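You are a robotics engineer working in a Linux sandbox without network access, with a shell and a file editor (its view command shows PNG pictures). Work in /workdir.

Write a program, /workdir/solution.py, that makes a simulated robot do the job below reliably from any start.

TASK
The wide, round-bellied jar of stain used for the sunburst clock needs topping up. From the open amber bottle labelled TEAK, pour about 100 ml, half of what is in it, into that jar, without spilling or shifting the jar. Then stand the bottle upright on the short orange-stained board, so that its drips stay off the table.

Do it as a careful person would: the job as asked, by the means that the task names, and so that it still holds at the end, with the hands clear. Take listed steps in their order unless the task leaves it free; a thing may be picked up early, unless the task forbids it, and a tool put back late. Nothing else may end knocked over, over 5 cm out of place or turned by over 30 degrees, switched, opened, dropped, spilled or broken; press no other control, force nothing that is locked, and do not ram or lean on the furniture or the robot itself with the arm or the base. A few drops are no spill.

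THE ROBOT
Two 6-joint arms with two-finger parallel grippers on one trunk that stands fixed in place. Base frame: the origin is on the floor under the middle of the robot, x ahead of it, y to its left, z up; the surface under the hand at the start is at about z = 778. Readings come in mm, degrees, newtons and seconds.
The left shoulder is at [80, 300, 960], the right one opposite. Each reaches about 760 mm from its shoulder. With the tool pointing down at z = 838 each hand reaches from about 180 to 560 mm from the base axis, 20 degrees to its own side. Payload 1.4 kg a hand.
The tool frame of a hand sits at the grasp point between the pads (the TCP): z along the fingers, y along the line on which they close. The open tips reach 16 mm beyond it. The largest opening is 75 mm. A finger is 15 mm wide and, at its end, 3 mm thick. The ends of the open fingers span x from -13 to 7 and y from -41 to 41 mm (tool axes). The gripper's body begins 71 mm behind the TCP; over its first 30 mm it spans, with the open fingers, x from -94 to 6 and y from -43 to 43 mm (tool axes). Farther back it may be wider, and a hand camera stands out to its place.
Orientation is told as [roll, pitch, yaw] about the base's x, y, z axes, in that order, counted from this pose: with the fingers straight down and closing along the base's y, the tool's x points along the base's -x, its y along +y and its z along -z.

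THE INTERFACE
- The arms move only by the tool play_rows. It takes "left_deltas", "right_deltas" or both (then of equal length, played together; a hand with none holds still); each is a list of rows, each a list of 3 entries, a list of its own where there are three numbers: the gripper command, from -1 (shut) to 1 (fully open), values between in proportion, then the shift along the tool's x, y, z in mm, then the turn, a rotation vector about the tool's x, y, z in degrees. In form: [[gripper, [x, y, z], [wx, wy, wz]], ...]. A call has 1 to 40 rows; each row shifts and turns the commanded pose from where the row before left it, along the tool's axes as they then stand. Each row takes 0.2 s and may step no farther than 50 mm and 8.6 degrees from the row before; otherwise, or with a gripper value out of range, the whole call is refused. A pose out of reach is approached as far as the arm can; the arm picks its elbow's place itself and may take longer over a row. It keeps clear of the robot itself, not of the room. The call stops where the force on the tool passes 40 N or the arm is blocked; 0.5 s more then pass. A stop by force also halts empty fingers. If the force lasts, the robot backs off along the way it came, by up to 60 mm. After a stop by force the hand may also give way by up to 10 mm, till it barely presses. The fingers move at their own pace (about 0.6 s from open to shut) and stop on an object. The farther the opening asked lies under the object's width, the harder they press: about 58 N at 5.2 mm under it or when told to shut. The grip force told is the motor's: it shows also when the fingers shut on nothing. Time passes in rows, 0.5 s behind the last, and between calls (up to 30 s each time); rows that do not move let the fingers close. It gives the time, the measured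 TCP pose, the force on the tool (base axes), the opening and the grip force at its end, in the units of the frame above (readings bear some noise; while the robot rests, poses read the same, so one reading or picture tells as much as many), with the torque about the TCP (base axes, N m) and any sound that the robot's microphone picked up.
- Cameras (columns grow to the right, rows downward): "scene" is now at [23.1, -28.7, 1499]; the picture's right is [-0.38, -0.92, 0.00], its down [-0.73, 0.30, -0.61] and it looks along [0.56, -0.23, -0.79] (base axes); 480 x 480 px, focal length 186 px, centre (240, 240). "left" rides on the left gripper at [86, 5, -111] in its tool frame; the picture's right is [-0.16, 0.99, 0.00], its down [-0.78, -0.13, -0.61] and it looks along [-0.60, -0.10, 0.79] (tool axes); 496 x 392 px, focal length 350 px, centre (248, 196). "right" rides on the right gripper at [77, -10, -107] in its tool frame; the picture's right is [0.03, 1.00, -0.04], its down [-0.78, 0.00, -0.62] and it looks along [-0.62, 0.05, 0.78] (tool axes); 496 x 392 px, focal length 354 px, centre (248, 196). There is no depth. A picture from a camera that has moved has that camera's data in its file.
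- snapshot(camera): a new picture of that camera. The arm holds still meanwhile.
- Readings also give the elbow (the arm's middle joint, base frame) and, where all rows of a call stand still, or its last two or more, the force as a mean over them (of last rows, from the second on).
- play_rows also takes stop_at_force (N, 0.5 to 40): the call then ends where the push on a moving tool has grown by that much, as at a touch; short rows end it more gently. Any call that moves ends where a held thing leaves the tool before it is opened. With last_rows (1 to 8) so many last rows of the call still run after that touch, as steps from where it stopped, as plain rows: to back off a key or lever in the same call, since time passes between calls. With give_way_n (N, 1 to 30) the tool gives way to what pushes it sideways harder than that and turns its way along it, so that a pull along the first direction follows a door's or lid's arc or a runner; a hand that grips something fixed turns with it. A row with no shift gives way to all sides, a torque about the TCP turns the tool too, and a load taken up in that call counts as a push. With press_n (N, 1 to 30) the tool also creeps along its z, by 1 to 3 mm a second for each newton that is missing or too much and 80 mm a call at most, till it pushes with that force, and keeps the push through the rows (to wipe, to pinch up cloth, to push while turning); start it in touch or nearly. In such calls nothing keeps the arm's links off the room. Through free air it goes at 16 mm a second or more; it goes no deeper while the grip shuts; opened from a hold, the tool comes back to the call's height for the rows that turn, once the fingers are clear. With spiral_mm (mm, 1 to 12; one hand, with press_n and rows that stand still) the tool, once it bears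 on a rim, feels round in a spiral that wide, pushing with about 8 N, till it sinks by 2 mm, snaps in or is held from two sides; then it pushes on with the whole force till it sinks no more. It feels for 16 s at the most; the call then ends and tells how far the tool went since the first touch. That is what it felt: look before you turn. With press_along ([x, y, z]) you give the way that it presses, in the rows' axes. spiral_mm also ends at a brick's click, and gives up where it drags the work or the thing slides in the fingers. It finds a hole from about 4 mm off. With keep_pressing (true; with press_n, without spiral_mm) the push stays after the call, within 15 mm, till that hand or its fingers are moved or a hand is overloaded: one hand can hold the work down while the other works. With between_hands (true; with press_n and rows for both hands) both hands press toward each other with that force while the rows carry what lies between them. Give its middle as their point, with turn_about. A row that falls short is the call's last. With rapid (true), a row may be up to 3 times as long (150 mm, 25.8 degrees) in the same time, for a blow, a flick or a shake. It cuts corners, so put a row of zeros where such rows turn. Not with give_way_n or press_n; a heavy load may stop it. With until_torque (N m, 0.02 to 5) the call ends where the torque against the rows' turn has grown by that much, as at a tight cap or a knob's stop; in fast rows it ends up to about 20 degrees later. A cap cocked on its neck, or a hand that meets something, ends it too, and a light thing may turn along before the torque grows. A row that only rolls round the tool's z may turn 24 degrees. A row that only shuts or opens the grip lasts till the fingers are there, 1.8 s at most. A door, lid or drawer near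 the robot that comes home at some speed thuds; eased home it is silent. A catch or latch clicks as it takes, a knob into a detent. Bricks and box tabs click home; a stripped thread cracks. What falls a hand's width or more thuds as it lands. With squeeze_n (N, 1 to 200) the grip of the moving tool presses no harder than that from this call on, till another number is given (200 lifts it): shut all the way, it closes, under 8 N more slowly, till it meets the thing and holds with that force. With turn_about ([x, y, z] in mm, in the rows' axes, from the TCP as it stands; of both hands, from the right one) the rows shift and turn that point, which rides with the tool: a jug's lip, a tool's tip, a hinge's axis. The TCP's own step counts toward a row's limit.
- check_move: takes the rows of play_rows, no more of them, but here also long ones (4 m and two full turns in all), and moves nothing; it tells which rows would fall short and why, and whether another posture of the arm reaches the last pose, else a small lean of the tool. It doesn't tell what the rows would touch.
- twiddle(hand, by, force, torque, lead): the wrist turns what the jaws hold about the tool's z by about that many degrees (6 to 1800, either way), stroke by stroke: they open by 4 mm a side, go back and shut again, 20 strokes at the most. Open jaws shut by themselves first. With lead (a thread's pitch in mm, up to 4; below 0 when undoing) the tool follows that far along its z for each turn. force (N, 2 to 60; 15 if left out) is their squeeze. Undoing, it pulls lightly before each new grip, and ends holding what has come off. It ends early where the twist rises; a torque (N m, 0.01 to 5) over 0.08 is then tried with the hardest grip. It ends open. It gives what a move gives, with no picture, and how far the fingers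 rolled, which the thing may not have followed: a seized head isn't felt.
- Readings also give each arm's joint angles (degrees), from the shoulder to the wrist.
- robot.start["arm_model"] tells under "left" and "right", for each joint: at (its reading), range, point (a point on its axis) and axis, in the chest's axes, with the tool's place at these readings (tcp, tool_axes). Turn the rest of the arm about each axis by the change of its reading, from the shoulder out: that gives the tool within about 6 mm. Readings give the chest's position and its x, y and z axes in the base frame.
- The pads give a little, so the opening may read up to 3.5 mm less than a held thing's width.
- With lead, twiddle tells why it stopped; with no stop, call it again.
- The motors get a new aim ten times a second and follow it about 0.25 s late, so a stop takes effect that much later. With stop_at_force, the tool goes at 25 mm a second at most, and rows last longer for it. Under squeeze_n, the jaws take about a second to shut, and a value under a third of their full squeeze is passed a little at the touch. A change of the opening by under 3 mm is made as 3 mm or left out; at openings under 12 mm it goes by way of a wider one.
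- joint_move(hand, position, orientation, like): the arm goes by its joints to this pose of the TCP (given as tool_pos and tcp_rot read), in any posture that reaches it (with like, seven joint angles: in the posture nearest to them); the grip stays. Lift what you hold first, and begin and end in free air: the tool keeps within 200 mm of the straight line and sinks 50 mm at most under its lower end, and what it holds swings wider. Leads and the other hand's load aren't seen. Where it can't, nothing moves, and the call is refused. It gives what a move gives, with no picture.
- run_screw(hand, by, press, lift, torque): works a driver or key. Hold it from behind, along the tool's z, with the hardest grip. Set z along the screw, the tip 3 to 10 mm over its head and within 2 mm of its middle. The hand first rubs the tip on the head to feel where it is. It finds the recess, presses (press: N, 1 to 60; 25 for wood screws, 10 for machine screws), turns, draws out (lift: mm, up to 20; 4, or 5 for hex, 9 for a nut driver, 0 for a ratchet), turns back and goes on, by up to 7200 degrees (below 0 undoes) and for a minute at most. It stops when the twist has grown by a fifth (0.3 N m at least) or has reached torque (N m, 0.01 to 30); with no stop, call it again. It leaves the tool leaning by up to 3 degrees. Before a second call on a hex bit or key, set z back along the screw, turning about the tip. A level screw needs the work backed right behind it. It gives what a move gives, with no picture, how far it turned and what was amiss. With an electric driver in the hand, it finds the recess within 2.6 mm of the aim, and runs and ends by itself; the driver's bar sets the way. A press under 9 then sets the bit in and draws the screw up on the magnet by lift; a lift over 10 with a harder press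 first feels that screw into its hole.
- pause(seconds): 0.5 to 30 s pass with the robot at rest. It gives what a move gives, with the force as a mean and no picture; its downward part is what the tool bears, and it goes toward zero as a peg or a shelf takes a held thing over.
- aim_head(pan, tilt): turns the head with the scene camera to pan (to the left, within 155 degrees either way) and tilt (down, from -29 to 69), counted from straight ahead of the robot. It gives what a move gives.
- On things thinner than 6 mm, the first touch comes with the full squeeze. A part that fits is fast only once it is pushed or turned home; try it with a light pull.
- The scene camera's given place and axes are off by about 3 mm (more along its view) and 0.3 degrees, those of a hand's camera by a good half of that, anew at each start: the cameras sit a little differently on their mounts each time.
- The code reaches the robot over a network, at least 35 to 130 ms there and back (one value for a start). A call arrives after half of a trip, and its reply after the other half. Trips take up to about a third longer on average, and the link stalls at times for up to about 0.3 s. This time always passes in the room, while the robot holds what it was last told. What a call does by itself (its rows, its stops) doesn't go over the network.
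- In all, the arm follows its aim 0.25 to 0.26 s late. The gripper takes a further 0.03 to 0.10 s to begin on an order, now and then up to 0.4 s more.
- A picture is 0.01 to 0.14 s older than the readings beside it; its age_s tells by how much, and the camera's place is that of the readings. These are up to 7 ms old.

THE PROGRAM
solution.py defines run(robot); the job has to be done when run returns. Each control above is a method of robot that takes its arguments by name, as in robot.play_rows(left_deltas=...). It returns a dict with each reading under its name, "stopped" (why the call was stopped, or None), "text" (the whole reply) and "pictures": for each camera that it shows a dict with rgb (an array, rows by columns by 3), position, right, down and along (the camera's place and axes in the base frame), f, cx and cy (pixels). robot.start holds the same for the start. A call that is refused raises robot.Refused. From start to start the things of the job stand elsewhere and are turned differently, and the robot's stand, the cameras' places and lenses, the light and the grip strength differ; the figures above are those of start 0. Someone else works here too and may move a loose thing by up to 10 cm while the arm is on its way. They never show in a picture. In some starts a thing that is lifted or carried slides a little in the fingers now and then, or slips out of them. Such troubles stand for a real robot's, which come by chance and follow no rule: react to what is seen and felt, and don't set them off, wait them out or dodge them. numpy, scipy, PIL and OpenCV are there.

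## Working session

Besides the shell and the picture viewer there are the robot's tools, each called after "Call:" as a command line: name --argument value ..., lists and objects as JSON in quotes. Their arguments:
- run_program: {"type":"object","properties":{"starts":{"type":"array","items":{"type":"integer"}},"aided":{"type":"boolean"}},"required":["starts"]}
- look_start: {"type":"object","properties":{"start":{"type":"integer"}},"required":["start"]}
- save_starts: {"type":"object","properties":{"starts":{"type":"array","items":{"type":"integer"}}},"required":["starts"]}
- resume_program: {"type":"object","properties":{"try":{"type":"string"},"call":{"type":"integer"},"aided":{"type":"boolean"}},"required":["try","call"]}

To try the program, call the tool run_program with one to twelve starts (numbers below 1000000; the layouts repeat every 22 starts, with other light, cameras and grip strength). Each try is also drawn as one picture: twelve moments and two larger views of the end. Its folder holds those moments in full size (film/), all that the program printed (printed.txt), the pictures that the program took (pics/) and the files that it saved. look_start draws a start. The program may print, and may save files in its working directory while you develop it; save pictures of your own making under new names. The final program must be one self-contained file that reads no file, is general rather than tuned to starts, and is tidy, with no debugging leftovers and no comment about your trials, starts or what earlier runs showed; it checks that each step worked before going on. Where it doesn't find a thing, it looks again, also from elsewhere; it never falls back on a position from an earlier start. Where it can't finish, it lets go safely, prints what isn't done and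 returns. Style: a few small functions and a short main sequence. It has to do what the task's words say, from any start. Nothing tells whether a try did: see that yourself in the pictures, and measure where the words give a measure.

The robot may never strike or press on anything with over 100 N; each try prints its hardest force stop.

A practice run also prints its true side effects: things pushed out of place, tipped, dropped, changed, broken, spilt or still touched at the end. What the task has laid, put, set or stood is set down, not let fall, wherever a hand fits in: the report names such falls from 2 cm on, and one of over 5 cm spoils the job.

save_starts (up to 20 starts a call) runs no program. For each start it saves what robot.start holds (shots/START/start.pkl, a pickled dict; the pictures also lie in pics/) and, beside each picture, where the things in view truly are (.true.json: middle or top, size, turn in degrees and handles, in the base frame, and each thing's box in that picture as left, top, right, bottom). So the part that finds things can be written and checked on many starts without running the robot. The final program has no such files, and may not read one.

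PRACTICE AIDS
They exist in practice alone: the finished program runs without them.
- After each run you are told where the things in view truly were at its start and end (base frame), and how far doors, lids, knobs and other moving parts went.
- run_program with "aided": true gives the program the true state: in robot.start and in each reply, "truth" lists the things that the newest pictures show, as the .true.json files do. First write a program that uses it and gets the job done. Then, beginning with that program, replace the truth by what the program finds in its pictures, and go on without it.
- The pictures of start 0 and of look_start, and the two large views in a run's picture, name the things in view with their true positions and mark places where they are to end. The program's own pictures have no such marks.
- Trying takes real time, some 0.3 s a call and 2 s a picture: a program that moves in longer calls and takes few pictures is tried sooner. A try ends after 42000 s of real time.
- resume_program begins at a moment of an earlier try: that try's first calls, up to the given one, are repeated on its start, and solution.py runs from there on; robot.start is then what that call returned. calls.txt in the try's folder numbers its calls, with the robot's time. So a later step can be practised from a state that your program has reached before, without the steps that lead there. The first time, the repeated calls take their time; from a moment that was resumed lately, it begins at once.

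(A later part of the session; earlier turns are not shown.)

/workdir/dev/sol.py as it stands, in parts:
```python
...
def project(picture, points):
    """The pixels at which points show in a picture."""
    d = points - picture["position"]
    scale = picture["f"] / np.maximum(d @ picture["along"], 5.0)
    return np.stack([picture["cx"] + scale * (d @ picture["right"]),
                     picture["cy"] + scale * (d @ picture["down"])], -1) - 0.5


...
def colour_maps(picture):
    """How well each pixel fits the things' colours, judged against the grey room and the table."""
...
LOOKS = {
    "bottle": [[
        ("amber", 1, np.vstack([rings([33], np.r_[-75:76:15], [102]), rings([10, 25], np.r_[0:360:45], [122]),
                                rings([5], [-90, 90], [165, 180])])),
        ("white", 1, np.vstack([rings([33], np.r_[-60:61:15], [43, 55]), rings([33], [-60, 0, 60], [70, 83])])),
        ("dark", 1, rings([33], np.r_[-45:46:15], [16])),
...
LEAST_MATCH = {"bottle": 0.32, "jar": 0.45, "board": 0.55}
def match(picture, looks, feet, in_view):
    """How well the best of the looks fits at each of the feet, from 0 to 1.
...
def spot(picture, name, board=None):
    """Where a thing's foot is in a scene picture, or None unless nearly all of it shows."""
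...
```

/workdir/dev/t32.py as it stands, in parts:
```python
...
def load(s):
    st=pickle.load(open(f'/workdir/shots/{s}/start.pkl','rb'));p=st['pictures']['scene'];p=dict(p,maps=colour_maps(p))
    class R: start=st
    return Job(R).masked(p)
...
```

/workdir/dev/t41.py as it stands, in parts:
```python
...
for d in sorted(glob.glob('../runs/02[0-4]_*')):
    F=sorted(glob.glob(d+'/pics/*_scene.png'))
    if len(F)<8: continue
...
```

Call:
run_program --starts '[6609,6613,6617,6618,6619,6621,6603,6605,6606,6615,6600]'

```text
start 6609: the program ran to its end; ended at 131 s after 110 calls; force stops 0; side effects: none; picture: runs/025_start6609/film.png
truly, at the start (base frame, mm): teak stain bottle middle [480.0, -217.0, 882.0], turned 107.0 degrees; round stain jar middle [673.0, 56.0, 850.0], turned -87.0 degrees; stained sample board middle [337.0, 64.0, 796.0], turned -108.0 degrees; lid middle [361.0, -218.0, 796.0], turned -77.0 degrees; red stain brush middle [721.0, 297.0, 816.0], turned 2.0 degrees; pencilled offcut middle [630.0, -310.0, 797.0], turned -1.0 degrees; red jar lid middle [612.0, -182.0, 795.0], turned -52.0 degrees; wide wax brush middle [651.0, -394.0, 793.0], turned -6.0 degrees; stained batten middle [791.0, 426.0, 793.0], turned -87.0 degrees; sunburst wall clock middle [825.0, 464.0, 805.0], turned -87.0 degrees
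truly, at the end (base frame, mm): teak stain bottle middle [341.0, 67.0, 898.0], turned 85.0 degrees; round stain jar middle [673.0, 56.0, 850.0], turned -87.0 degrees; stained sample board middle [337.0, 64.0, 796.0], turned -108.0 degrees
Poured about 109 ml; the bottle stands on the board.

start 6613: the program ran to its end; ended at 138 s after 114 calls; force stops 0; side effects: none; picture: runs/025_start6613/film.png
truly, at the start (base frame, mm): teak stain bottle middle [522.0, -182.0, 865.0], turned 71.0 degrees; round stain jar middle [712.0, 42.0, 832.0], turned -92.0 degrees; stained sample board middle [355.0, 90.0, 779.0], turned -139.0 degrees; lid middle [397.0, -199.0, 779.0], turned -102.0 degrees; pencilled offcut middle [596.0, -305.0, 780.0], turned 6.0 degrees; wide wax brush middle [631.0, -407.0, 776.0], turned 19.0 degrees; red jar lid middle [635.0, -155.0, 778.0], turned -118.0 degrees; blue stain brush middle [647.0, -479.0, 776.0], turned 0.0 degrees; stirring stick middle [669.0, -533.0, 773.0], turned -2.0 degrees; red stain brush middle [780.0, 279.0, 799.0], turned -3.0 degrees; sanding block middle [796.0, -365.0, 786.0], turned -84.0 degrees; pine trial board middle [799.0, -167.0, 779.0], turned -85.0 degrees
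truly, at the end (base frame, mm): teak stain bottle middle [361.0, 91.0, 881.0], turned 38.0 degrees; round stain jar middle [711.0, 42.0, 832.0], turned -92.0 degrees; stained sample board middle [355.0, 90.0, 779.0], turned -139.0 degrees
Poured about 104 ml; the bottle stands on the board.

start 6617: the program ran to its end; ended at 198 s after 148 calls; force stops 0; side effects: none; picture: runs/025_start6617/film.png
truly, at the start (base frame, mm): teak stain bottle middle [511.0, -180.0, 866.0], turned 67.0 degrees; round stain jar middle [695.0, 82.0, 833.0], turned -87.0 degrees; stained sample board middle [351.0, 109.0, 780.0], turned 116.0 degrees; lid middle [415.0, -163.0, 780.0], turned -30.0 degrees; pencilled offcut middle [634.0, -285.0, 781.0], turned 30.0 degrees; wide wax brush middle [679.0, -383.0, 777.0], turned 1.0 degrees; red jar lid middle [631.0, -119.0, 779.0], turned -97.0 degrees; red stain brush middle [740.0, 324.0, 800.0], turned 3.0 degrees; stirring stick middle [710.0, -495.0, 774.0], turned 3.0 degrees; pine trial board middle [796.0, -138.0, 780.0], turned -109.0 degrees; stained batten middle [809.0, 453.0, 777.0], turned -87.0 degrees
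truly, at the end (base frame, mm): teak stain bottle middle [356.0, 111.0, 882.0], turned 32.0 degrees; round stain jar middle [695.0, 82.0, 833.0], turned -87.0 degrees; stained sample board middle [351.0, 109.0, 780.0], turned 116.0 degrees
Trying again: the left arm stopped: stopped in row 9 (left hand): the held thing left the tool; the commanded pose is now the measured one.
Poured about 101 ml; the bottle stands on the board.

start 6618: the program ran to its end; ended at 128 s after 108 calls; force stops 0; side effects: none; picture: runs/025_start6618/film.png
truly, at the start (base frame, mm): teak stain bottle middle [460.0, -181.0, 880.0], turned 62.0 degrees; round stain jar middle [595.0, 5.0, 847.0], turned -90.0 degrees; stained sample board middle [385.0, -65.0, 794.0], turned -65.0 degrees; lid middle [318.0, -189.0, 794.0], turned -39.0 degrees; pencilled offcut middle [566.0, -269.0, 795.0], turned -33.0 degrees; wide wax brush middle [575.0, -393.0, 791.0], turned 10.0 degrees; blue stain brush middle [603.0, -451.0, 791.0], turned 1.0 degrees; red jar lid middle [646.0, -137.0, 793.0], turned -135.0 degrees; stirring stick middle [627.0, -505.0, 788.0], turned -1.0 degrees; red stain brush middle [718.0, 309.0, 813.0], turned -2.0 degrees; sanding block middle [728.0, -353.0, 801.0], turned -76.0 degrees; pine trial board middle [773.0, -152.0, 794.0], turned -92.0 degrees; stained batten middle [796.0, 433.0, 791.0], turned -91.0 degrees; sunburst wall clock middle [832.0, 470.0, 803.0], turned -91.0 degrees
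truly, at the end (base frame, mm): teak stain bottle middle [382.0, -64.0, 896.0], turned 62.0 degrees; round stain jar middle [595.0, 5.0, 847.0], turned -90.0 degrees; stained sample board middle [385.0, -65.0, 794.0], turned -65.0 degrees
Poured about 106 ml; the bottle stands on the board.

start 6619: the program ran to its end; ended at 131 s after 111 calls; force stops 0; side effects: none; picture: runs/025_start6619/film.png
truly, at the start (base frame, mm): teak stain bottle middle [424.0, -189.0, 871.0], turned -99.0 degrees; round stain jar middle [697.0, -43.0, 839.0], turned -94.0 degrees; stained sample board middle [454.0, -84.0, 785.0], turned 9.0 degrees; lid middle [408.0, -308.0, 785.0], turned -78.0 degrees; pencilled offcut middle [613.0, -380.0, 786.0], turned -5.0 degrees; red jar lid middle [638.0, -231.0, 784.0], turned -107.0 degrees; wide wax brush middle [600.0, -480.0, 782.0], turned -4.0 degrees; blue stain brush middle [612.0, -562.0, 782.0], turned -2.0 degrees; pine trial board middle [776.0, -300.0, 785.0], turned -120.0 degrees; red stain brush middle [775.0, 190.0, 805.0], turned -5.0 degrees
truly, at the end (base frame, mm): teak stain bottle middle [453.0, -83.0, 887.0], turned -91.0 degrees; round stain jar middle [697.0, -43.0, 839.0], turned -94.0 degrees; stained sample board middle [454.0, -84.0, 785.0], turned 9.0 degrees
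Poured about 101 ml; the bottle stands on the board.

start 6621: the program ran to its end; ended at 133 s after 115 calls; force stops 0; side effects: none; picture: runs/025_start6621/film.png
truly, at the start (base frame, mm): teak stain bottle middle [462.0, -163.0, 868.0], turned -157.0 degrees; round stain jar middle [729.0, 9.0, 835.0], turned -89.0 degrees; stained sample board middle [408.0, 39.0, 782.0], turned 49.0 degrees; lid middle [431.0, -348.0, 782.0], turned -48.0 degrees; red jar lid middle [646.0, -214.0, 781.0], turned -108.0 degrees; pencilled offcut middle [694.0, -355.0, 783.0], turned 11.0 degrees; blue stain brush middle [694.0, -515.0, 779.0], turned 3.0 degrees; red stain brush middle [783.0, 249.0, 801.0], turned 0.0 degrees
truly, at the end (base frame, mm): teak stain bottle middle [411.0, 40.0, 884.0], turned -168.0 degrees; round stain jar middle [729.0, 9.0, 835.0], turned -89.0 degrees; stained sample board middle [408.0, 39.0, 782.0], turned 49.0 degrees
Poured about 102 ml; the bottle stands on the board.

start 6603: the program ran to its end; ended at 159 s after 136 calls; force stops 0; side effects: none; picture: runs/025_start6603/film.png
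truly, at the start (base frame, mm): teak stain bottle middle [239.0, 627.0, 881.0], turned 177.0 degrees; round stain jar middle [95.0, 910.0, 848.0], turned -3.0 degrees; stained sample board middle [-8.0, 599.0, 795.0], turned -82.0 degrees; lid middle [356.0, 657.0, 795.0], turned -9.0 degrees
truly, at the end (base frame, mm): teak stain bottle middle [-7.0, 585.0, 897.0], turned -145.0 degrees; round stain jar middle [95.0, 910.0, 848.0], turned -3.0 degrees; stained sample board middle [-8.0, 599.0, 795.0], turned -83.0 degrees
Trying again: the cameras disagree about where the bottle stands.
Poured about 100 ml; the bottle stands on the board.

start 6605: the program ran to its end; ended at 174 s after 118 calls; force stops 0; side effects: none; picture: runs/025_start6605/film.png
truly, at the start (base frame, mm): teak stain bottle middle [500.0, 513.0, 880.0], turned -129.0 degrees; round stain jar middle [498.0, 761.0, 847.0], turned -41.0 degrees; stained sample board middle [220.0, 649.0, 794.0], turned 90.0 degrees; lid middle [543.0, 392.0, 794.0], turned -22.0 degrees
truly, at the end (base frame, mm): teak stain bottle middle [213.0, 652.0, 896.0], turned -133.0 degrees; round stain jar middle [498.0, 761.0, 847.0], turned -41.0 degrees; stained sample board middle [220.0, 649.0, 794.0], turned 90.0 degrees; lid middle [543.0, 392.0, 794.0], turned -22.0 degrees; pencilled offcut middle [734.0, 478.0, 795.0], turned 45.0 degrees; red jar lid middle [630.0, 545.0, 793.0], turned -71.0 degrees
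truly, parts that move: red setting wheel turns from 0 (shut) to 360 (open) degrees: -0 at the start, -0 to -0 on the way, -0 at the end
Poured about 104 ml; the bottle stands on the board.

start 6606: the program ran to its end; ended at 411 s after 270 calls; force stops 0; side effects: none; picture: runs/025_start6606/film.png
truly, at the start (base frame, mm): teak stain bottle middle [32.0, -716.0, 879.0], turned 16.0 degrees; round stain jar middle [139.0, -892.0, 846.0], turned -78.0 degrees; stained sample board middle [256.0, -649.0, 793.0], turned 92.0 degrees
truly, at the end (base frame, mm): teak stain bottle middle [257.0, -654.0, 895.0], turned 43.0 degrees; round stain jar middle [139.0, -892.0, 846.0], turned -78.0 degrees; stained sample board middle [256.0, -649.0, 793.0], turned 92.0 degrees
Trying again: the right arm stopped: stopped in row 9 (right hand): the held thing left the tool; the commanded pose is now the measured one.
Trying again: the bottle has slid in the fingers.
Poured about 103 ml; the bottle stands on the board.

start 6615: the program ran to its end; ended at 140 s after 114 calls; force stops 0; side effects: none; picture: runs/025_start6615/film.png
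truly, at the start (base frame, mm): teak stain bottle middle [385.0, -61.0, 872.0], turned -107.0 degrees; round stain jar middle [723.0, -57.0, 840.0], turned -7.0 degrees; stained sample board middle [382.0, 72.0, 786.0], turned -9.0 degrees; lid middle [416.0, -206.0, 786.0], turned -65.0 degrees; pencilled offcut middle [625.0, -361.0, 787.0], turned -1.0 degrees; red jar lid middle [674.0, -221.0, 785.0], turned -102.0 degrees; blue stain brush middle [654.0, -512.0, 783.0], turned -5.0 degrees; stirring stick middle [672.0, -567.0, 780.0], turned -7.0 degrees; pine trial board middle [805.0, -219.0, 786.0], turned -113.0 degrees; sanding block middle [817.0, -416.0, 793.0], turned -92.0 degrees
truly, at the end (base frame, mm): teak stain bottle middle [378.0, 72.0, 888.0], turned -117.0 degrees; round stain jar middle [723.0, -57.0, 840.0], turned -7.0 degrees; stained sample board middle [382.0, 72.0, 786.0], turned -9.0 degrees
Poured about 100 ml; the bottle stands on the board.

start 6600: the program ran to its end; ended at 128 s after 111 calls; force stops 0; side effects: none; picture: runs/025_start6600/film.png
truly, at the start (base frame, mm): teak stain bottle middle [289.0, -99.0, 872.0], turned 15.0 degrees; round stain jar middle [645.0, 4.0, 840.0], turned -89.0 degrees; stained sample board middle [368.0, 43.0, 786.0], turned 44.0 degrees; lid middle [335.0, -222.0, 786.0], turned -132.0 degrees; pencilled offcut middle [560.0, -351.0, 787.0], turned -8.0 degrees; red jar lid middle [583.0, -208.0, 785.0], turned -43.0 degrees; wide wax brush middle [592.0, -447.0, 783.0], turned -5.0 degrees; blue stain brush middle [607.0, -520.0, 783.0], turned 3.0 degrees; red stain brush middle [701.0, 244.0, 806.0], turned 0.0 degrees; pine trial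 board middle [727.0, -215.0, 786.0], turned -116.0 degrees; stirring stick middle [633.0, -572.0, 780.0], turned 1.0 degrees; sanding block middle [751.0, -436.0, 793.0], turned -106.0 degrees; stained batten middle [776.0, 370.0, 783.0], turned -89.0 degrees; sunburst wall clock middle [810.0, 408.0, 795.0], turned -89.0 degrees
truly, at the end (base frame, mm): teak stain bottle middle [370.0, 41.0, 888.0], turned 19.0 degrees; round stain jar middle [645.0, 4.0, 840.0], turned -89.0 degrees; stained sample board middle [368.0, 43.0, 786.0], turned 44.0 degrees
Poured about 110 ml; the bottle stands on the board.
```

View /workdir/runs/025_start6606/film.png

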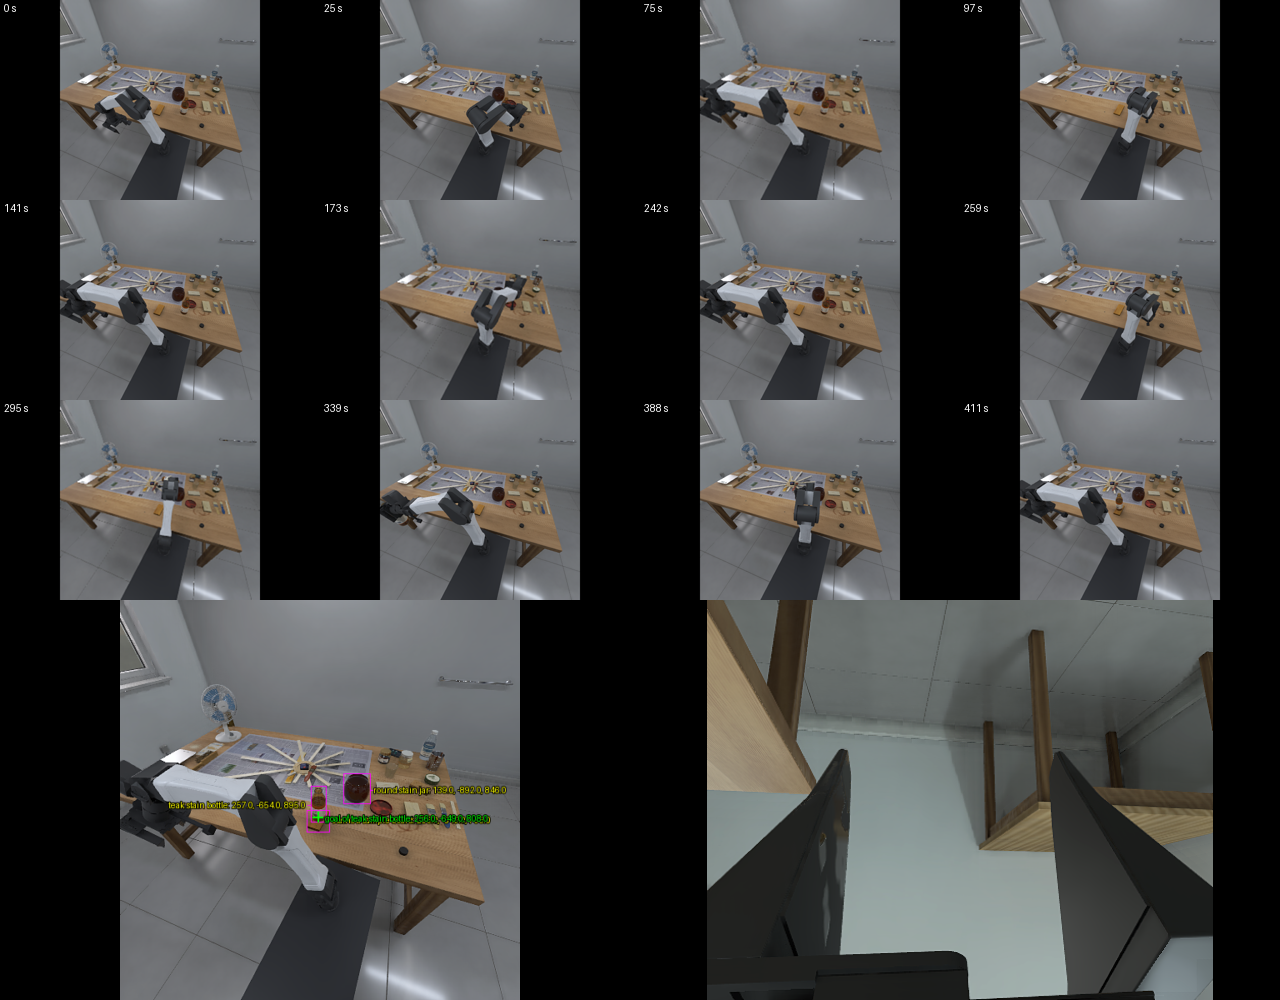

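```bash
cd /workdir/dev && cat > t43.py <<'E'
"""last hand picture of the pour, and the end as the scene camera has it"""
import sys,glob,json,cv2,numpy as np
from sol import *
out=[]
for d in sorted(glob.glob('../runs/%s_*'%sys.argv[1])):
    H=[f for f in sorted(glob.glob(d+'/pics/*.png')) if 'scene' not in f]
    J=[json.load(open(f[:-4]+'.json')) for f in H]
    tip=[i for i,j in enumerate(J) if abs(j['right'][2])>.8]
    a=cv2.resize(cv2.imread(H[tip[-2]]),(310,245),interpolation=cv2.INTER_AREA)
    f=sorted(glob.glob(d+'/pics/*_scene.png'))[-1];j=json.load(open(f[:-4]+'.json'))
    p={k:np.array(v,float) for k,v in j.items()};p['rgb']=cv2.imread(f)[...,::-1].copy();p['maps']=colour_maps(p);p['clear']=np.ones((480,480),np.float32)
    c=project(p,spot(p,'bottle')[None])[0].astype(int)
    b=cv2.resize(p['rgb'][c[1]-75:c[1]+23,c[0]-36:c[0]+36,::-1],(180,245),interpolation=cv2.INTER_CUBIC)
    cv2.putText(a,d[-4:],(2,16),0,.6,(0,255,255),2);out.append(np.hstack([a,b]))
while len(out)%3: out.append(0*out[0])
cv2.imwrite('v43_%s.png'%sys.argv[1],np.vstack([np.hstack(out[i:i+3]) for i in range(0,len(out),3)]))
E
python3 t43.py 025
```

```text
(no output)
```

View /workdir/dev/v43_025.png

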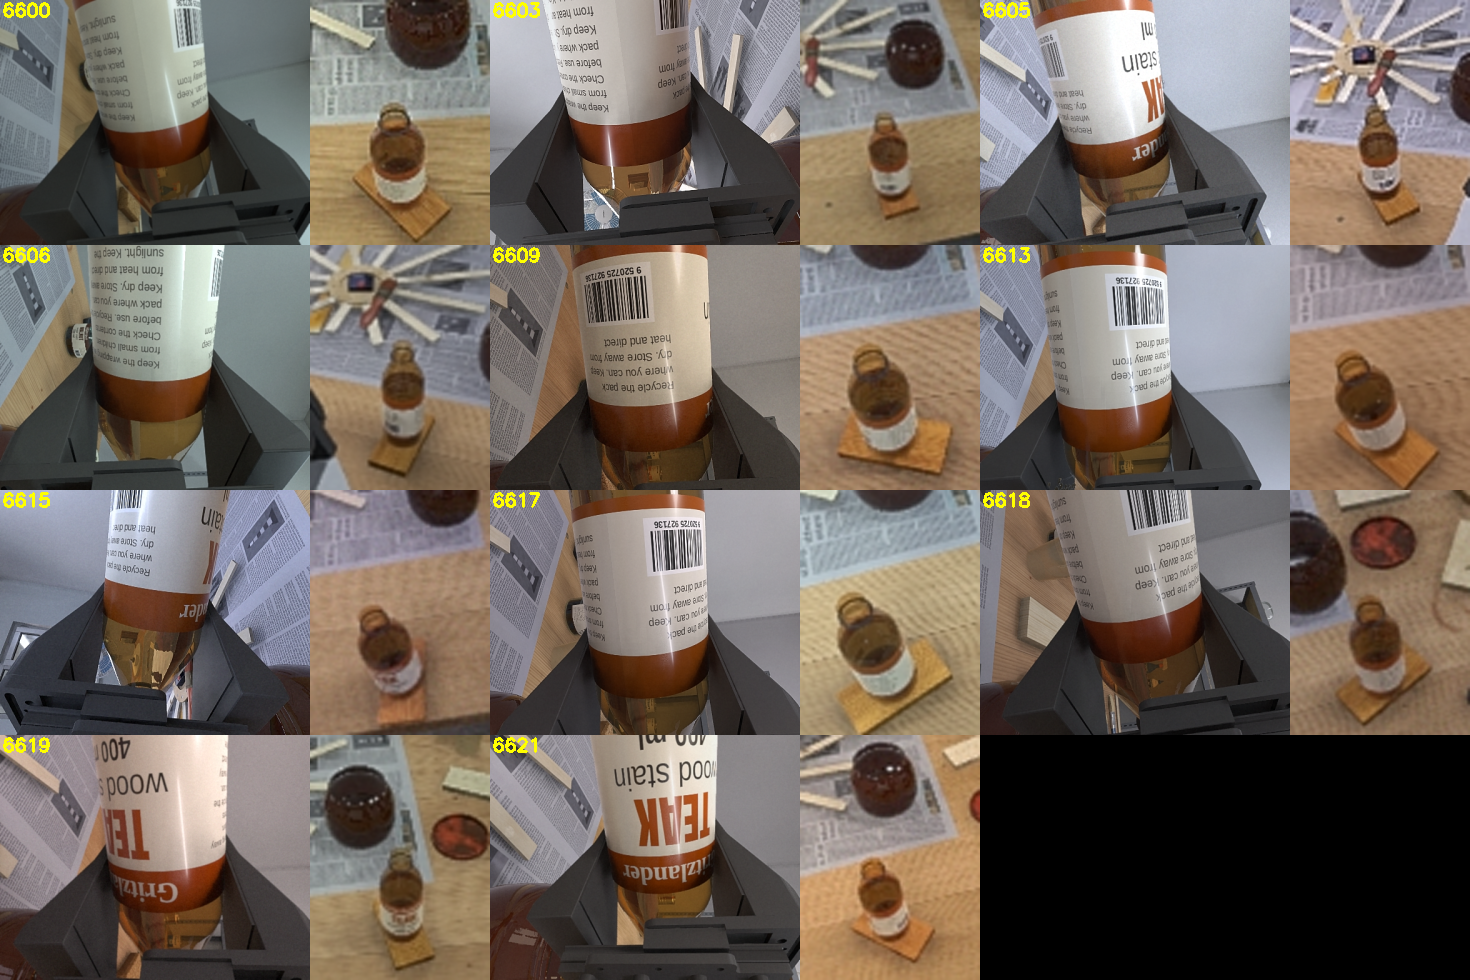

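Call:
run_program --starts '[6601,6602,6604,6607,6608,6610,6611,6612,6614,6616,6620]'

```text
start 6601: the program ran to its end; ended at 130 s after 107 calls; force stops 0; side effects: none; picture: runs/026_start6601/film.png
truly, at the start (base frame, mm): teak stain bottle middle [264.0, -159.0, 870.0], turned 25.0 degrees; round stain jar middle [644.0, -40.0, 837.0], turned -94.0 degrees; stained sample board middle [351.0, 119.0, 784.0], turned -98.0 degrees; lid middle [339.0, -263.0, 784.0], turned -128.0 degrees; pencilled offcut middle [517.0, -381.0, 785.0], turned -29.0 degrees; red jar lid middle [542.0, -232.0, 783.0], turned -151.0 degrees; wide wax brush middle [564.0, -498.0, 781.0], turned -6.0 degrees; pine trial board middle [668.0, -255.0, 784.0], turned -98.0 degrees; blue stain brush middle [559.0, -558.0, 781.0], turned -2.0 degrees; red stain brush middle [721.0, 194.0, 804.0], turned -5.0 degrees; sanding block middle [724.0, -412.0, 791.0], turned -133.0 degrees; stirring stick middle [580.0, -613.0, 778.0], turned -4.0 degrees; stained batten middle [807.0, 313.0, 781.0], turned -94.0 degrees; sunburst wall clock middle [844.0, 347.0, 793.0], turned -94.0 degrees
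truly, at the end (base frame, mm): teak stain bottle middle [358.0, 116.0, 886.0], turned 30.0 degrees; round stain jar middle [644.0, -40.0, 837.0], turned -94.0 degrees; stained sample board middle [351.0, 119.0, 784.0], turned -98.0 degrees
Poured about 100 ml; the bottle stands on the board.

start 6602: the program ran to its end; ended at 128 s after 110 calls; force stops 0; side effects: none; picture: runs/026_start6602/film.png
truly, at the start (base frame, mm): teak stain bottle middle [435.0, -110.0, 873.0], turned 85.0 degrees; round stain jar middle [653.0, -11.0, 841.0], turned -97.0 degrees; stained sample board middle [398.0, 2.0, 787.0], turned 6.0 degrees; lid middle [340.0, -229.0, 787.0], turned -61.0 degrees; pencilled offcut middle [541.0, -356.0, 788.0], turned -8.0 degrees; red jar lid middle [568.0, -202.0, 786.0], turned -137.0 degrees; wide wax brush middle [530.0, -447.0, 784.0], turned 0.0 degrees; blue stain brush middle [548.0, -526.0, 784.0], turned -5.0 degrees; pine trial board middle [708.0, -257.0, 787.0], turned -92.0 degrees; stirring stick middle [567.0, -581.0, 781.0], turned -7.0 degrees; red stain brush middle [739.0, 219.0, 807.0], turned -7.0 degrees; sanding block middle [733.0, -442.0, 794.0], turned -95.0 degrees; mixing cup middle [813.0, -287.0, 815.0], turned -152.0 degrees; stained batten middle [829.0, 335.0, 784.0], turned -97.0 degrees
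truly, at the end (base frame, mm): teak stain bottle middle [397.0, 3.0, 889.0], turned 73.0 degrees; round stain jar middle [653.0, -11.0, 841.0], turned -97.0 degrees; stained sample board middle [398.0, 2.0, 787.0], turned 6.0 degrees
Poured about 104 ml; the bottle stands on the board.

start 6604: the program ran to its end; ended at 142 s after 115 calls; force stops 0; side effects: none; picture: runs/026_start6604/film.png
truly, at the start (base frame, mm): teak stain bottle middle [254.0, -116.0, 870.0], turned -119.0 degrees; round stain jar middle [655.0, 24.0, 837.0], turned -92.0 degrees; stained sample board middle [379.0, -1.0, 784.0], turned -79.0 degrees; lid middle [347.0, -304.0, 784.0], turned -69.0 degrees; pencilled offcut middle [561.0, -338.0, 785.0], turned 4.0 degrees; red jar lid middle [584.0, -204.0, 783.0], turned -143.0 degrees; wide wax brush middle [592.0, -437.0, 781.0], turned -4.0 degrees; blue stain brush middle [560.0, -501.0, 781.0], turned -2.0 degrees; red stain brush middle [724.0, 260.0, 803.0], turned -3.0 degrees; stirring stick middle [612.0, -551.0, 778.0], turned -2.0 degrees; pine trial board middle [721.0, -216.0, 784.0], turned -80.0 degrees; sanding block middle [756.0, -391.0, 791.0], turned -88.0 degrees; stained batten middle [806.0, 382.0, 781.0], turned -92.0 degrees; sunburst wall clock middle [842.0, 418.0, 793.0], turned -92.0 degrees
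truly, at the end (base frame, mm): teak stain bottle middle [376.0, -3.0, 886.0], turned -104.0 degrees; round stain jar middle [655.0, 24.0, 837.0], turned -92.0 degrees; stained sample board middle [379.0, -1.0, 784.0], turned -79.0 degrees
Poured about 109 ml; the bottle stands on the board.

start 6607: the program ran to its end; ended at 132 s after 111 calls; force stops 0; side effects: none; picture: runs/026_start6607/film.png
truly, at the start (base frame, mm): teak stain bottle middle [436.0, -139.0, 870.0], turned 104.0 degrees; round stain jar middle [714.0, 14.0, 837.0], turned -92.0 degrees; stained sample board middle [417.0, 88.0, 784.0], turned -83.0 degrees; lid middle [458.0, -290.0, 784.0], turned -61.0 degrees; pencilled offcut middle [624.0, -328.0, 785.0], turned -19.0 degrees; red jar lid middle [707.0, -195.0, 783.0], turned -66.0 degrees; blue stain brush middle [650.0, -508.0, 781.0], turned 0.0 degrees; stirring stick middle [673.0, -562.0, 778.0], turned -2.0 degrees; red stain brush middle [782.0, 250.0, 803.0], turned -3.0 degrees; sanding block middle [796.0, -407.0, 791.0], turned -67.0 degrees; pine trial board middle [820.0, -233.0, 784.0], turned -99.0 degrees
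truly, at the end (base frame, mm): teak stain bottle middle [422.0, 88.0, 886.0], turned 92.0 degrees; round stain jar middle [714.0, 14.0, 837.0], turned -92.0 degrees; stained sample board middle [417.0, 88.0, 784.0], turned -83.0 degrees
Poured about 105 ml; the bottle stands on the board.

start 6608: the program ran to its end; ended at 133 s after 108 calls; force stops 0; side effects: none; picture: runs/026_start6608/film.png
truly, at the start (base frame, mm): teak stain bottle middle [463.0, -83.0, 872.0], turned -39.0 degrees; round stain jar middle [662.0, 60.0, 839.0], turned -83.0 degrees; stained sample board middle [399.0, 84.0, 786.0], turned 169.0 degrees; lid middle [358.0, -228.0, 786.0], turned -105.0 degrees; pencilled offcut middle [624.0, -301.0, 787.0], turned -13.0 degrees; red jar lid middle [618.0, -143.0, 785.0], turned -110.0 degrees; red stain brush middle [693.0, 304.0, 806.0], turned 6.0 degrees; wide wax brush middle [670.0, -405.0, 783.0], turned 5.0 degrees; stirring stick middle [668.0, -524.0, 780.0], turned 7.0 degrees; stained batten middle [754.0, 437.0, 783.0], turned -83.0 degrees; sunburst wall clock middle [785.0, 478.0, 795.0], turned -83.0 degrees; sanding block middle [807.0, -329.0, 793.0], turned -75.0 degrees; pine trial board middle [781.0, -157.0, 786.0], turned -90.0 degrees; upper newspaper sheet middle [820.0, 243.0, 778.0], its own corners [[448.0, 461.0, 779.0], [535.0, -82.0, 778.0], [1192.0, 24.0, 778.0], [1104.0, 567.0, 779.0]], 100% lying open
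truly, at the end (base frame, mm): teak stain bottle middle [399.0, 88.0, 888.0], turned -59.0 degrees; round stain jar middle [662.0, 60.0, 839.0], turned -83.0 degrees; stained sample board middle [399.0, 84.0, 786.0], turned 169.0 degrees
Poured about 108 ml; the bottle stands on the board.

start 6610: the program ran to its end; ended at 134 s after 108 calls; force stops 0; side effects: none; picture: runs/026_start6610/film.png
truly, at the start (base frame, mm): teak stain bottle middle [371.0, -21.0, 869.0], turned -18.0 degrees; round stain jar middle [667.0, 76.0, 836.0], turned -84.0 degrees; stained sample board middle [321.0, 135.0, 783.0], turned 119.0 degrees; lid middle [449.0, -290.0, 783.0], turned -74.0 degrees; pencilled offcut middle [640.0, -307.0, 784.0], turned 10.0 degrees; red jar lid middle [603.0, -168.0, 782.0], turned -64.0 degrees; wide wax brush middle [672.0, -389.0, 780.0], turned 4.0 degrees; red stain brush middle [700.0, 320.0, 802.0], turned 5.0 degrees; blue stain brush middle [693.0, -448.0, 780.0], turned 3.0 degrees; pine trial board middle [722.0, -162.0, 783.0], turned -83.0 degrees; stirring stick middle [709.0, -499.0, 777.0], turned 6.0 degrees; stained batten middle [763.0, 452.0, 779.0], turned -84.0 degrees; sunburst wall clock middle [794.0, 493.0, 791.0], turned -84.0 degrees; upper newspaper sheet middle [826.0, 258.0, 775.0], its own corners [[456.0, 479.0, 775.0], [539.0, -65.0, 775.0], [1197.0, 36.0, 775.0], [1113.0, 580.0, 776.0]], 100% lying open; sanding block middle [835.0, -324.0, 790.0], turned -90.0 degrees
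truly, at the end (base frame, mm): teak stain bottle middle [326.0, 136.0, 885.0], turned -30.0 degrees; round stain jar middle [667.0, 76.0, 836.0], turned -84.0 degrees; stained sample board middle [321.0, 135.0, 783.0], turned 119.0 degrees
Poured about 101 ml; the bottle stands on the board.

start 6611: the program ran to its end; ended at 239 s after 165 calls; force stops 0; side effects: none; picture: runs/026_start6611/film.png
truly, at the start (base frame, mm): teak stain bottle middle [339.0, -126.0, 882.0], turned 130.0 degrees; round stain jar middle [701.0, -31.0, 849.0], turned -95.0 degrees; stained sample board middle [417.0, 3.0, 796.0], turned 164.0 degrees; lid middle [374.0, -255.0, 796.0], turned -142.0 degrees; pencilled offcut middle [572.0, -382.0, 797.0], turned 27.0 degrees; red jar lid middle [630.0, -230.0, 795.0], turned -111.0 degrees; wide wax brush middle [615.0, -488.0, 793.0], turned -7.0 degrees; blue stain brush middle [610.0, -548.0, 793.0], turned -3.0 degrees; stirring stick middle [589.0, -601.0, 790.0], turned -3.0 degrees; pine trial board middle [772.0, -272.0, 796.0], turned -84.0 degrees; red stain brush middle [781.0, 202.0, 816.0], turned -6.0 degrees; sanding block middle [812.0, -419.0, 803.0], turned -80.0 degrees
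truly, at the end (base frame, mm): teak stain bottle middle [413.0, 2.0, 898.0], turned 159.0 degrees; round stain jar middle [701.0, -31.0, 849.0], turned -95.0 degrees; stained sample board middle [417.0, 3.0, 796.0], turned 164.0 degrees
Trying again: the left arm stopped: stopped in row 9 (left hand): the held thing left the tool; the commanded pose is now the measured one.
Trying again: the hand's camera does not show the bottle where it should be.
Poured about 100 ml; the bottle stands on the board.

start 6612: the program ran to its end; ended at 150 s after 134 calls; force stops 0; side effects: none; picture: runs/026_start6612/film.png
truly, at the start (base frame, mm): teak stain bottle middle [503.0, -156.0, 867.0], turned 91.0 degrees; round stain jar middle [699.0, -32.0, 835.0], turned 83.0 degrees; stained sample board middle [411.0, 80.0, 781.0], turned 58.0 degrees; lid middle [423.0, -178.0, 781.0], turned -138.0 degrees; pencilled offcut middle [622.0, -305.0, 782.0], turned -8.0 degrees; wide wax brush middle [626.0, -397.0, 778.0], turned -8.0 degrees; red jar lid middle [617.0, -170.0, 780.0], turned -126.0 degrees; blue stain brush middle [619.0, -481.0, 778.0], turned -9.0 degrees; stirring stick middle [657.0, -540.0, 775.0], turned -3.0 degrees; red stain brush middle [775.0, 270.0, 801.0], turned -4.0 degrees; sanding block middle [772.0, -413.0, 788.0], turned -95.0 degrees; pine trial board middle [791.0, -211.0, 781.0], turned -79.0 degrees
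truly, at the end (base frame, mm): teak stain bottle middle [415.0, 76.0, 883.0], turned 127.0 degrees; round stain jar middle [699.0, -32.0, 834.0], turned 83.0 degrees; stained sample board middle [411.0, 80.0, 781.0], turned 58.0 degrees
Trying again: the cameras disagree about where the bottle stands.
Poured about 107 ml; the bottle stands on the board.

start 6614: the program ran to its end; ended at 144 s after 111 calls; force stops 0; side effects: none; picture: runs/026_start6614/film.png
truly, at the start (base frame, mm): teak stain bottle middle [344.0, -222.0, 867.0], turned -178.0 degrees; round stain jar middle [678.0, -19.0, 835.0], turned -93.0 degrees; stained sample board middle [314.0, 79.0, 781.0], turned -12.0 degrees; lid middle [329.0, -306.0, 781.0], turned -92.0 degrees; red jar lid middle [577.0, -246.0, 780.0], turned -53.0 degrees; pencilled offcut middle [636.0, -376.0, 782.0], turned -10.0 degrees; wide wax brush middle [612.0, -480.0, 778.0], turned -5.0 degrees; blue stain brush middle [609.0, -540.0, 778.0], turned -1.0 degrees; pine trial board middle [748.0, -263.0, 781.0], turned -97.0 degrees; red stain brush middle [748.0, 217.0, 801.0], turned -4.0 degrees; stirring stick middle [631.0, -594.0, 775.0], turned -3.0 degrees; sanding block middle [781.0, -425.0, 788.0], turned -82.0 degrees; stained batten middle [830.0, 338.0, 778.0], turned -93.0 degrees
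truly, at the end (base frame, mm): teak stain bottle middle [317.0, 79.0, 883.0], turned 157.0 degrees; round stain jar middle [678.0, -19.0, 834.0], turned -93.0 degrees; stained sample board middle [314.0, 79.0, 781.0], turned -12.0 degrees
Poured about 112 ml; the bottle stands on the board.

start 6616: the program ran to its end; ended at 132 s after 109 calls; force stops 0; side effects: none; picture: runs/026_start6616/film.png
truly, at the start (base frame, mm): teak stain bottle middle [426.0, -132.0, 868.0], turned 104.0 degrees; round stain jar middle [705.0, 35.0, 836.0], turned -88.0 degrees; stained sample board middle [376.0, 142.0, 782.0], turned -177.0 degrees; lid middle [487.0, -275.0, 782.0], turned -109.0 degrees; pencilled offcut middle [637.0, -327.0, 783.0], turned -2.0 degrees; red jar lid middle [638.0, -198.0, 781.0], turned -105.0 degrees; wide wax brush middle [672.0, -423.0, 779.0], turned 8.0 degrees; blue stain brush middle [682.0, -490.0, 779.0], turned 4.0 degrees; red stain brush middle [754.0, 276.0, 802.0], turned 2.0 degrees; pine trial board middle [753.0, -195.0, 782.0], turned -90.0 degrees; stirring stick middle [709.0, -542.0, 776.0], turned 2.0 degrees; sanding block middle [819.0, -340.0, 789.0], turned -51.0 degrees; stained batten middle [825.0, 404.0, 779.0], turned -88.0 degrees
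truly, at the end (base frame, mm): teak stain bottle middle [381.0, 138.0, 884.0], turned 98.0 degrees; round stain jar middle [705.0, 35.0, 836.0], turned -88.0 degrees; stained sample board middle [376.0, 142.0, 782.0], turned -177.0 degrees
Poured about 102 ml; the bottle stands on the board.

start 6620: the program ran to its end; ended at 132 s after 109 calls; force stops 0; side effects: none; picture: runs/026_start6620/film.png
truly, at the start (base frame, mm): teak stain bottle middle [408.0, -103.0, 874.0], turned 155.0 degrees; round stain jar middle [645.0, 49.0, 841.0], turned -93.0 degrees; stained sample board middle [374.0, 99.0, 788.0], turned -69.0 degrees; lid middle [367.0, -246.0, 788.0], turned -97.0 degrees; pencilled offcut middle [556.0, -288.0, 789.0], turned -15.0 degrees; red jar lid middle [541.0, -155.0, 787.0], turned -46.0 degrees; wide wax brush middle [580.0, -412.0, 785.0], turned -5.0 degrees; blue stain brush middle [577.0, -472.0, 785.0], turned -1.0 degrees; stirring stick middle [536.0, -520.0, 782.0], turned -1.0 degrees; red stain brush middle [715.0, 285.0, 807.0], turned -3.0 degrees; pine trial board middle [734.0, -180.0, 788.0], turned -74.0 degrees; sanding block middle [764.0, -354.0, 795.0], turned -65.0 degrees; stained batten middle [797.0, 407.0, 785.0], turned -93.0 degrees; sunburst wall clock middle [833.0, 442.0, 797.0], turned -93.0 degrees
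truly, at the end (base frame, mm): teak stain bottle middle [380.0, 103.0, 890.0], turned 130.0 degrees; round stain jar middle [645.0, 49.0, 841.0], turned -93.0 degrees; stained sample board middle [374.0, 99.0, 788.0], turned -69.0 degrees
Poured about 102 ml; the bottle stands on the board.
```

```bash
cd /workdir/dev && python3 t43.py 026; md5sum ../solution.py ../runs/02[56]_*/solution.py | cut -c1-32 | uniq -c; grep -n "truth\|open(\|pickle\|imwrite\|time\." ../solution.py; cat > t44.py <<'E'
"""hand and scene pictures around the slips"""
import glob,cv2,numpy as np,json
rows=[]
for r in ('025_start6617','025_start6606','026_start6611'):
    F=sorted(glob.glob(f'../runs/{r}/pics/*.png'));H=[f for f in F if 'scene' not in f and '/000_' not in f][3:10]
    print(r,[(f[-13:-4].split('/')[-1],json.load(open(f[:-4]+'.json'))['position'][2]) for f in H])
    rows.append(np.hstack([cv2.resize(cv2.imread(f),(210,166),interpolation=cv2.INTER_AREA) for f in H]))
cv2.imwrite('v44.png',np.vstack(rows))
E
python3 t44.py
```

```text
     23 af6d22bd19fc6e32d54c2e123e0b9ec1
025_start6617 [('021_left', 837.1), ('024_left', 837.5), ('026_left', 837.6), ('028_left', 849.7), ('057_left', 1106.7), ('061_left', 876.3), ('065_left', 838.2)]
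025_start6606 [('025_right', 838.7), ('029_right', 837.8), ('031_right', 838.4), ('034_right', 868.5), ('068_right', 1095.9), ('071_right', 885.7), ('075_right', 839.2)]
026_start6611 [('021_left', 842.3), ('025_left', 840.9), ('027_left', 841.2), ('029_left', 862.5), ('050_left', 1093.9), ('054_left', 879.0), ('058_left', 843.1)]Traceback (most recent call last):
  File "/workdir/dev/t43.py", line 12, in <module>
    c=project(p,spot(p,'bottle')[None])[0].astype(int)
                ~~~~~~~~~~~~~~~~^^^^^^
TypeError: 'NoneType' object is not subscriptable
```

View /workdir/dev/v43_026.png

```text
The path /workdir/dev/v43_026.png does not exist. Please provide a valid path.
```

View /workdir/dev/v44.png

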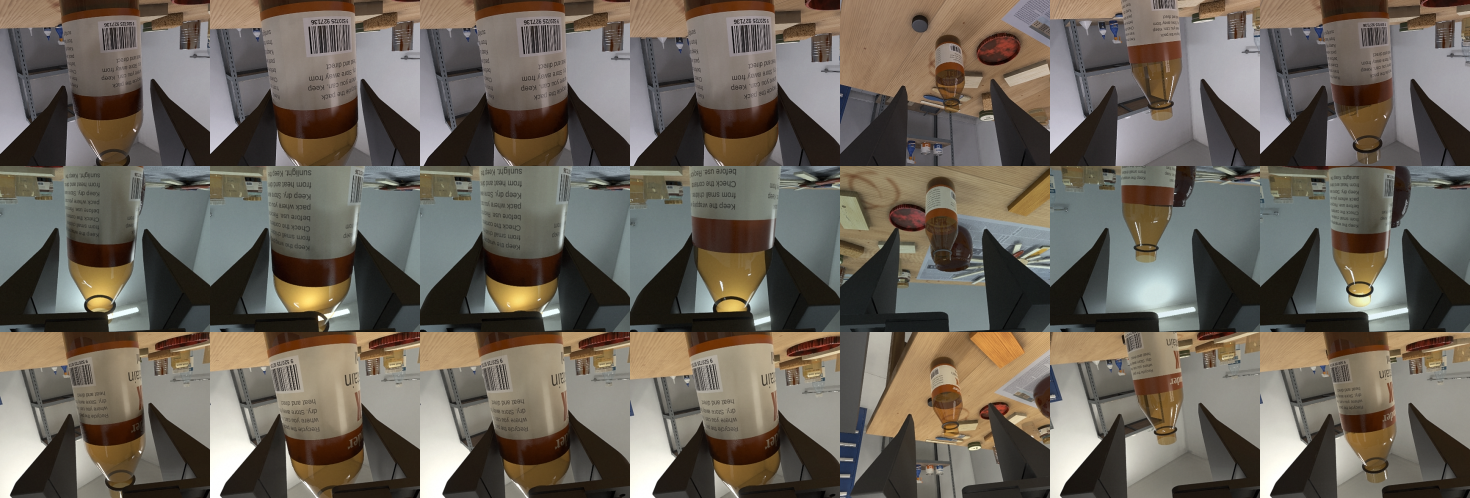

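```bash
cd /workdir/dev && cat > t45.py <<'E'
import glob,json,cv2,numpy as np,sol
from sol import *
sol.LEAST_MATCH['bottle']=0
def pic(f):
    p={k:np.array(v,float) for k,v in json.load(open(f[:-4]+'.json')).items()};p['rgb']=cv2.imread(f)[...,::-1].copy();p['maps']=colour_maps(p);p['clear']=np.ones((480,480),np.float32);return p
for d in sorted(glob.glob('../runs/02[56]_*')):
    F=sorted(glob.glob(d+'/pics/*_scene.png'));o=[]
    for f in (F[1],F[2],F[-2],F[-1]):
        p=pic(f);b=spot(p,'bottle');o.append('none' if b is None else '%.2f (%4.0f %4.0f)'%(match(p,LOOKS['bottle'],b[None],1)[0],*b[:2]))
    print(d[-4:],*o,sep='  ')
E
python3 t45.py; sed -i 's/^out=\[\]/import sol;sol.LEAST_MATCH["bottle"]=0;out=[]/' t43.py; python3 t43.py 026
```

```text
6600  0.63 ( 287  -99)  0.63 ( 287  -99)  0.46 ( 376   41)  0.49 ( 376   42)
6603  0.20 ( 346  384)  0.75 ( 241  638)  0.72 (  -9  605)  0.73 ( -10  605)
6605  0.71 ( 509  508)  0.71 ( 509  508)  0.76 ( 219  662)  0.75 ( 219  662)
6606  0.20 ( 813 -305)  0.76 (  32 -720)  0.72 ( 266 -671)  0.72 ( 266 -671)
6609  0.70 ( 485 -219)  0.71 ( 486 -219)  0.55 ( 354   68)  0.55 ( 354   68)
6613  0.77 ( 521 -181)  0.76 ( 521 -180)  0.64 ( 367   96)  0.63 ( 367   96)
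6615  0.73 ( 389  -62)  0.73 ( 389  -62)  0.71 ( 389   72)  0.72 ( 389   72)
6617  0.80 ( 518 -175)  0.80 ( 515 -175)  0.66 ( 367  116)  0.67 ( 367  116)
6618  0.73 ( 466 -179)  0.74 ( 468 -180)  0.63 ( 397  -64)  0.63 ( 397  -64)
6619  0.56 ( 424 -189)  0.55 ( 424 -189)  0.62 ( 464  -85)  0.62 ( 464  -85)
6621  0.59 ( 462 -163)  0.59 ( 462 -163)  0.49 ( 419   41)  0.49 ( 419   41)
6601  0.62 ( 262 -157)  0.65 ( 262 -157)  0.48 ( 364  121)  0.49 ( 364  121)
6602  0.76 ( 436 -109)  0.76 ( 437 -109)  0.65 ( 409    3)  0.65 ( 408    2)
6604  0.52 ( 256 -116)  0.53 ( 256 -116)  0.57 ( 386   -4)  0.58 ( 386   -4)
6607  0.70 ( 432 -134)  0.72 ( 432 -134)  0.61 ( 429   93)  0.63 ( 429   93)
6608  0.66 ( 461  -88)  0.67 ( 461  -88)  0.60 ( 408   87)  0.60 ( 408   87)
6610  0.60 ( 366  -16)  0.61 ( 366  -16)  0.32 ( 330  146)  0.32 ( 331  145)
6611  0.81 ( 343 -132)  0.80 ( 343 -132)  0.68 ( 429   -4)  0.68 ( 429   -4)
6612  0.81 ( 501 -156)  0.81 ( 497 -155)  0.55 ( 421   76)  0.56 ( 422   76)
6614  0.66 ( 341 -225)  0.66 ( 341 -225)  0.46 ( 321   76)  0.44 ( 321   75)
6616  0.73 ( 427 -128)  0.71 ( 427 -129)  0.64 ( 392  144)  0.63 ( 392  144)
6620  0.69 ( 406 -104)  0.68 ( 406 -104)  0.50 ( 386  107)  0.49 ( 386  107)
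```

View /workdir/dev/v43_026.png

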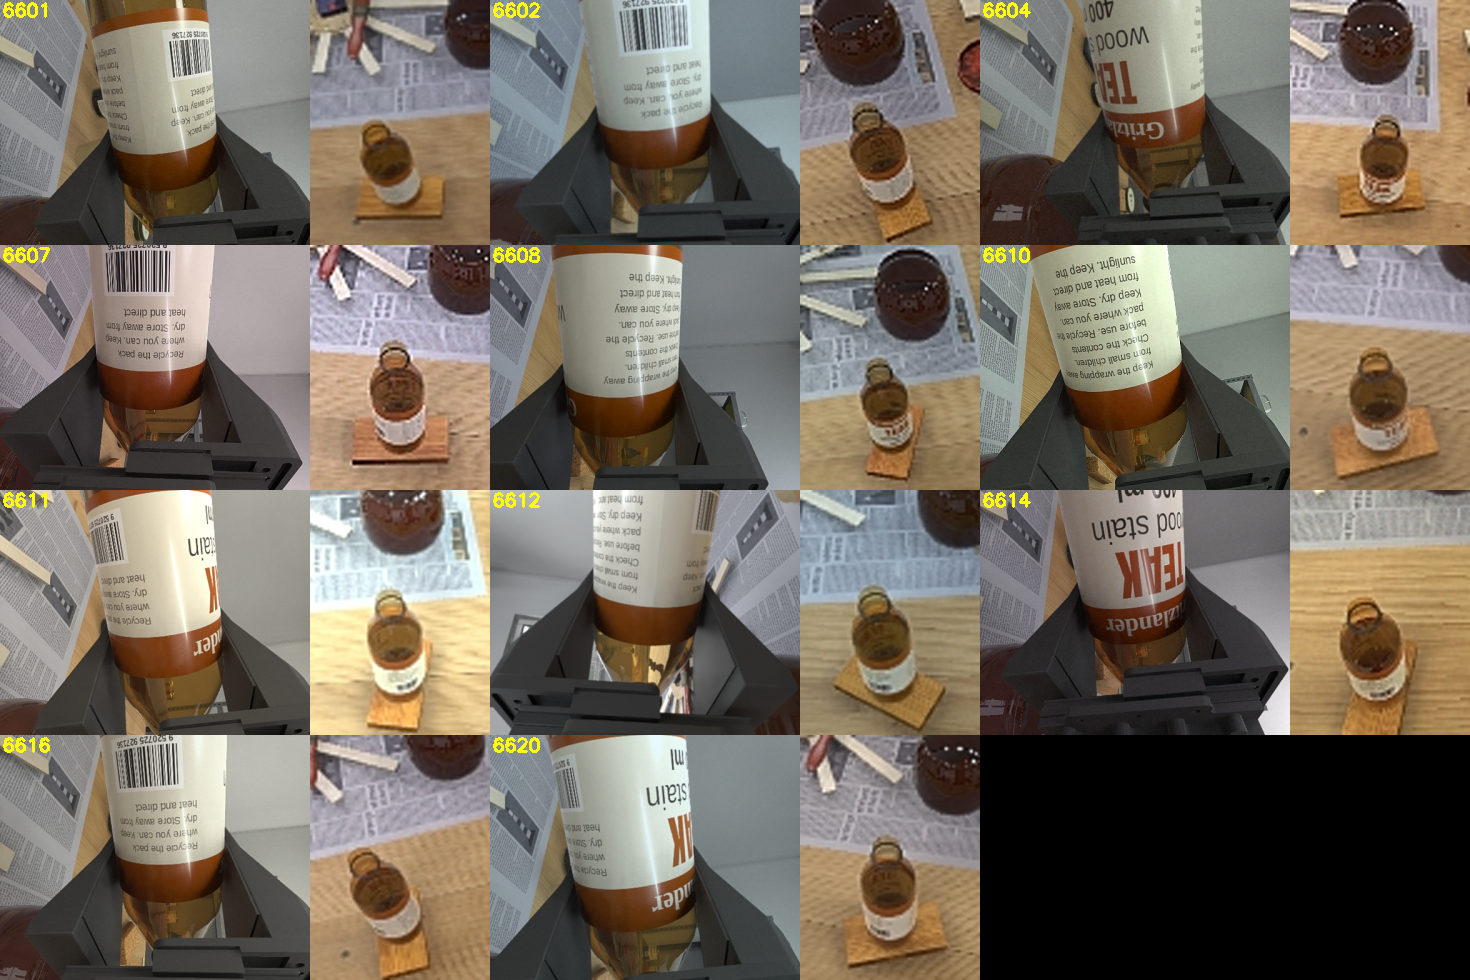

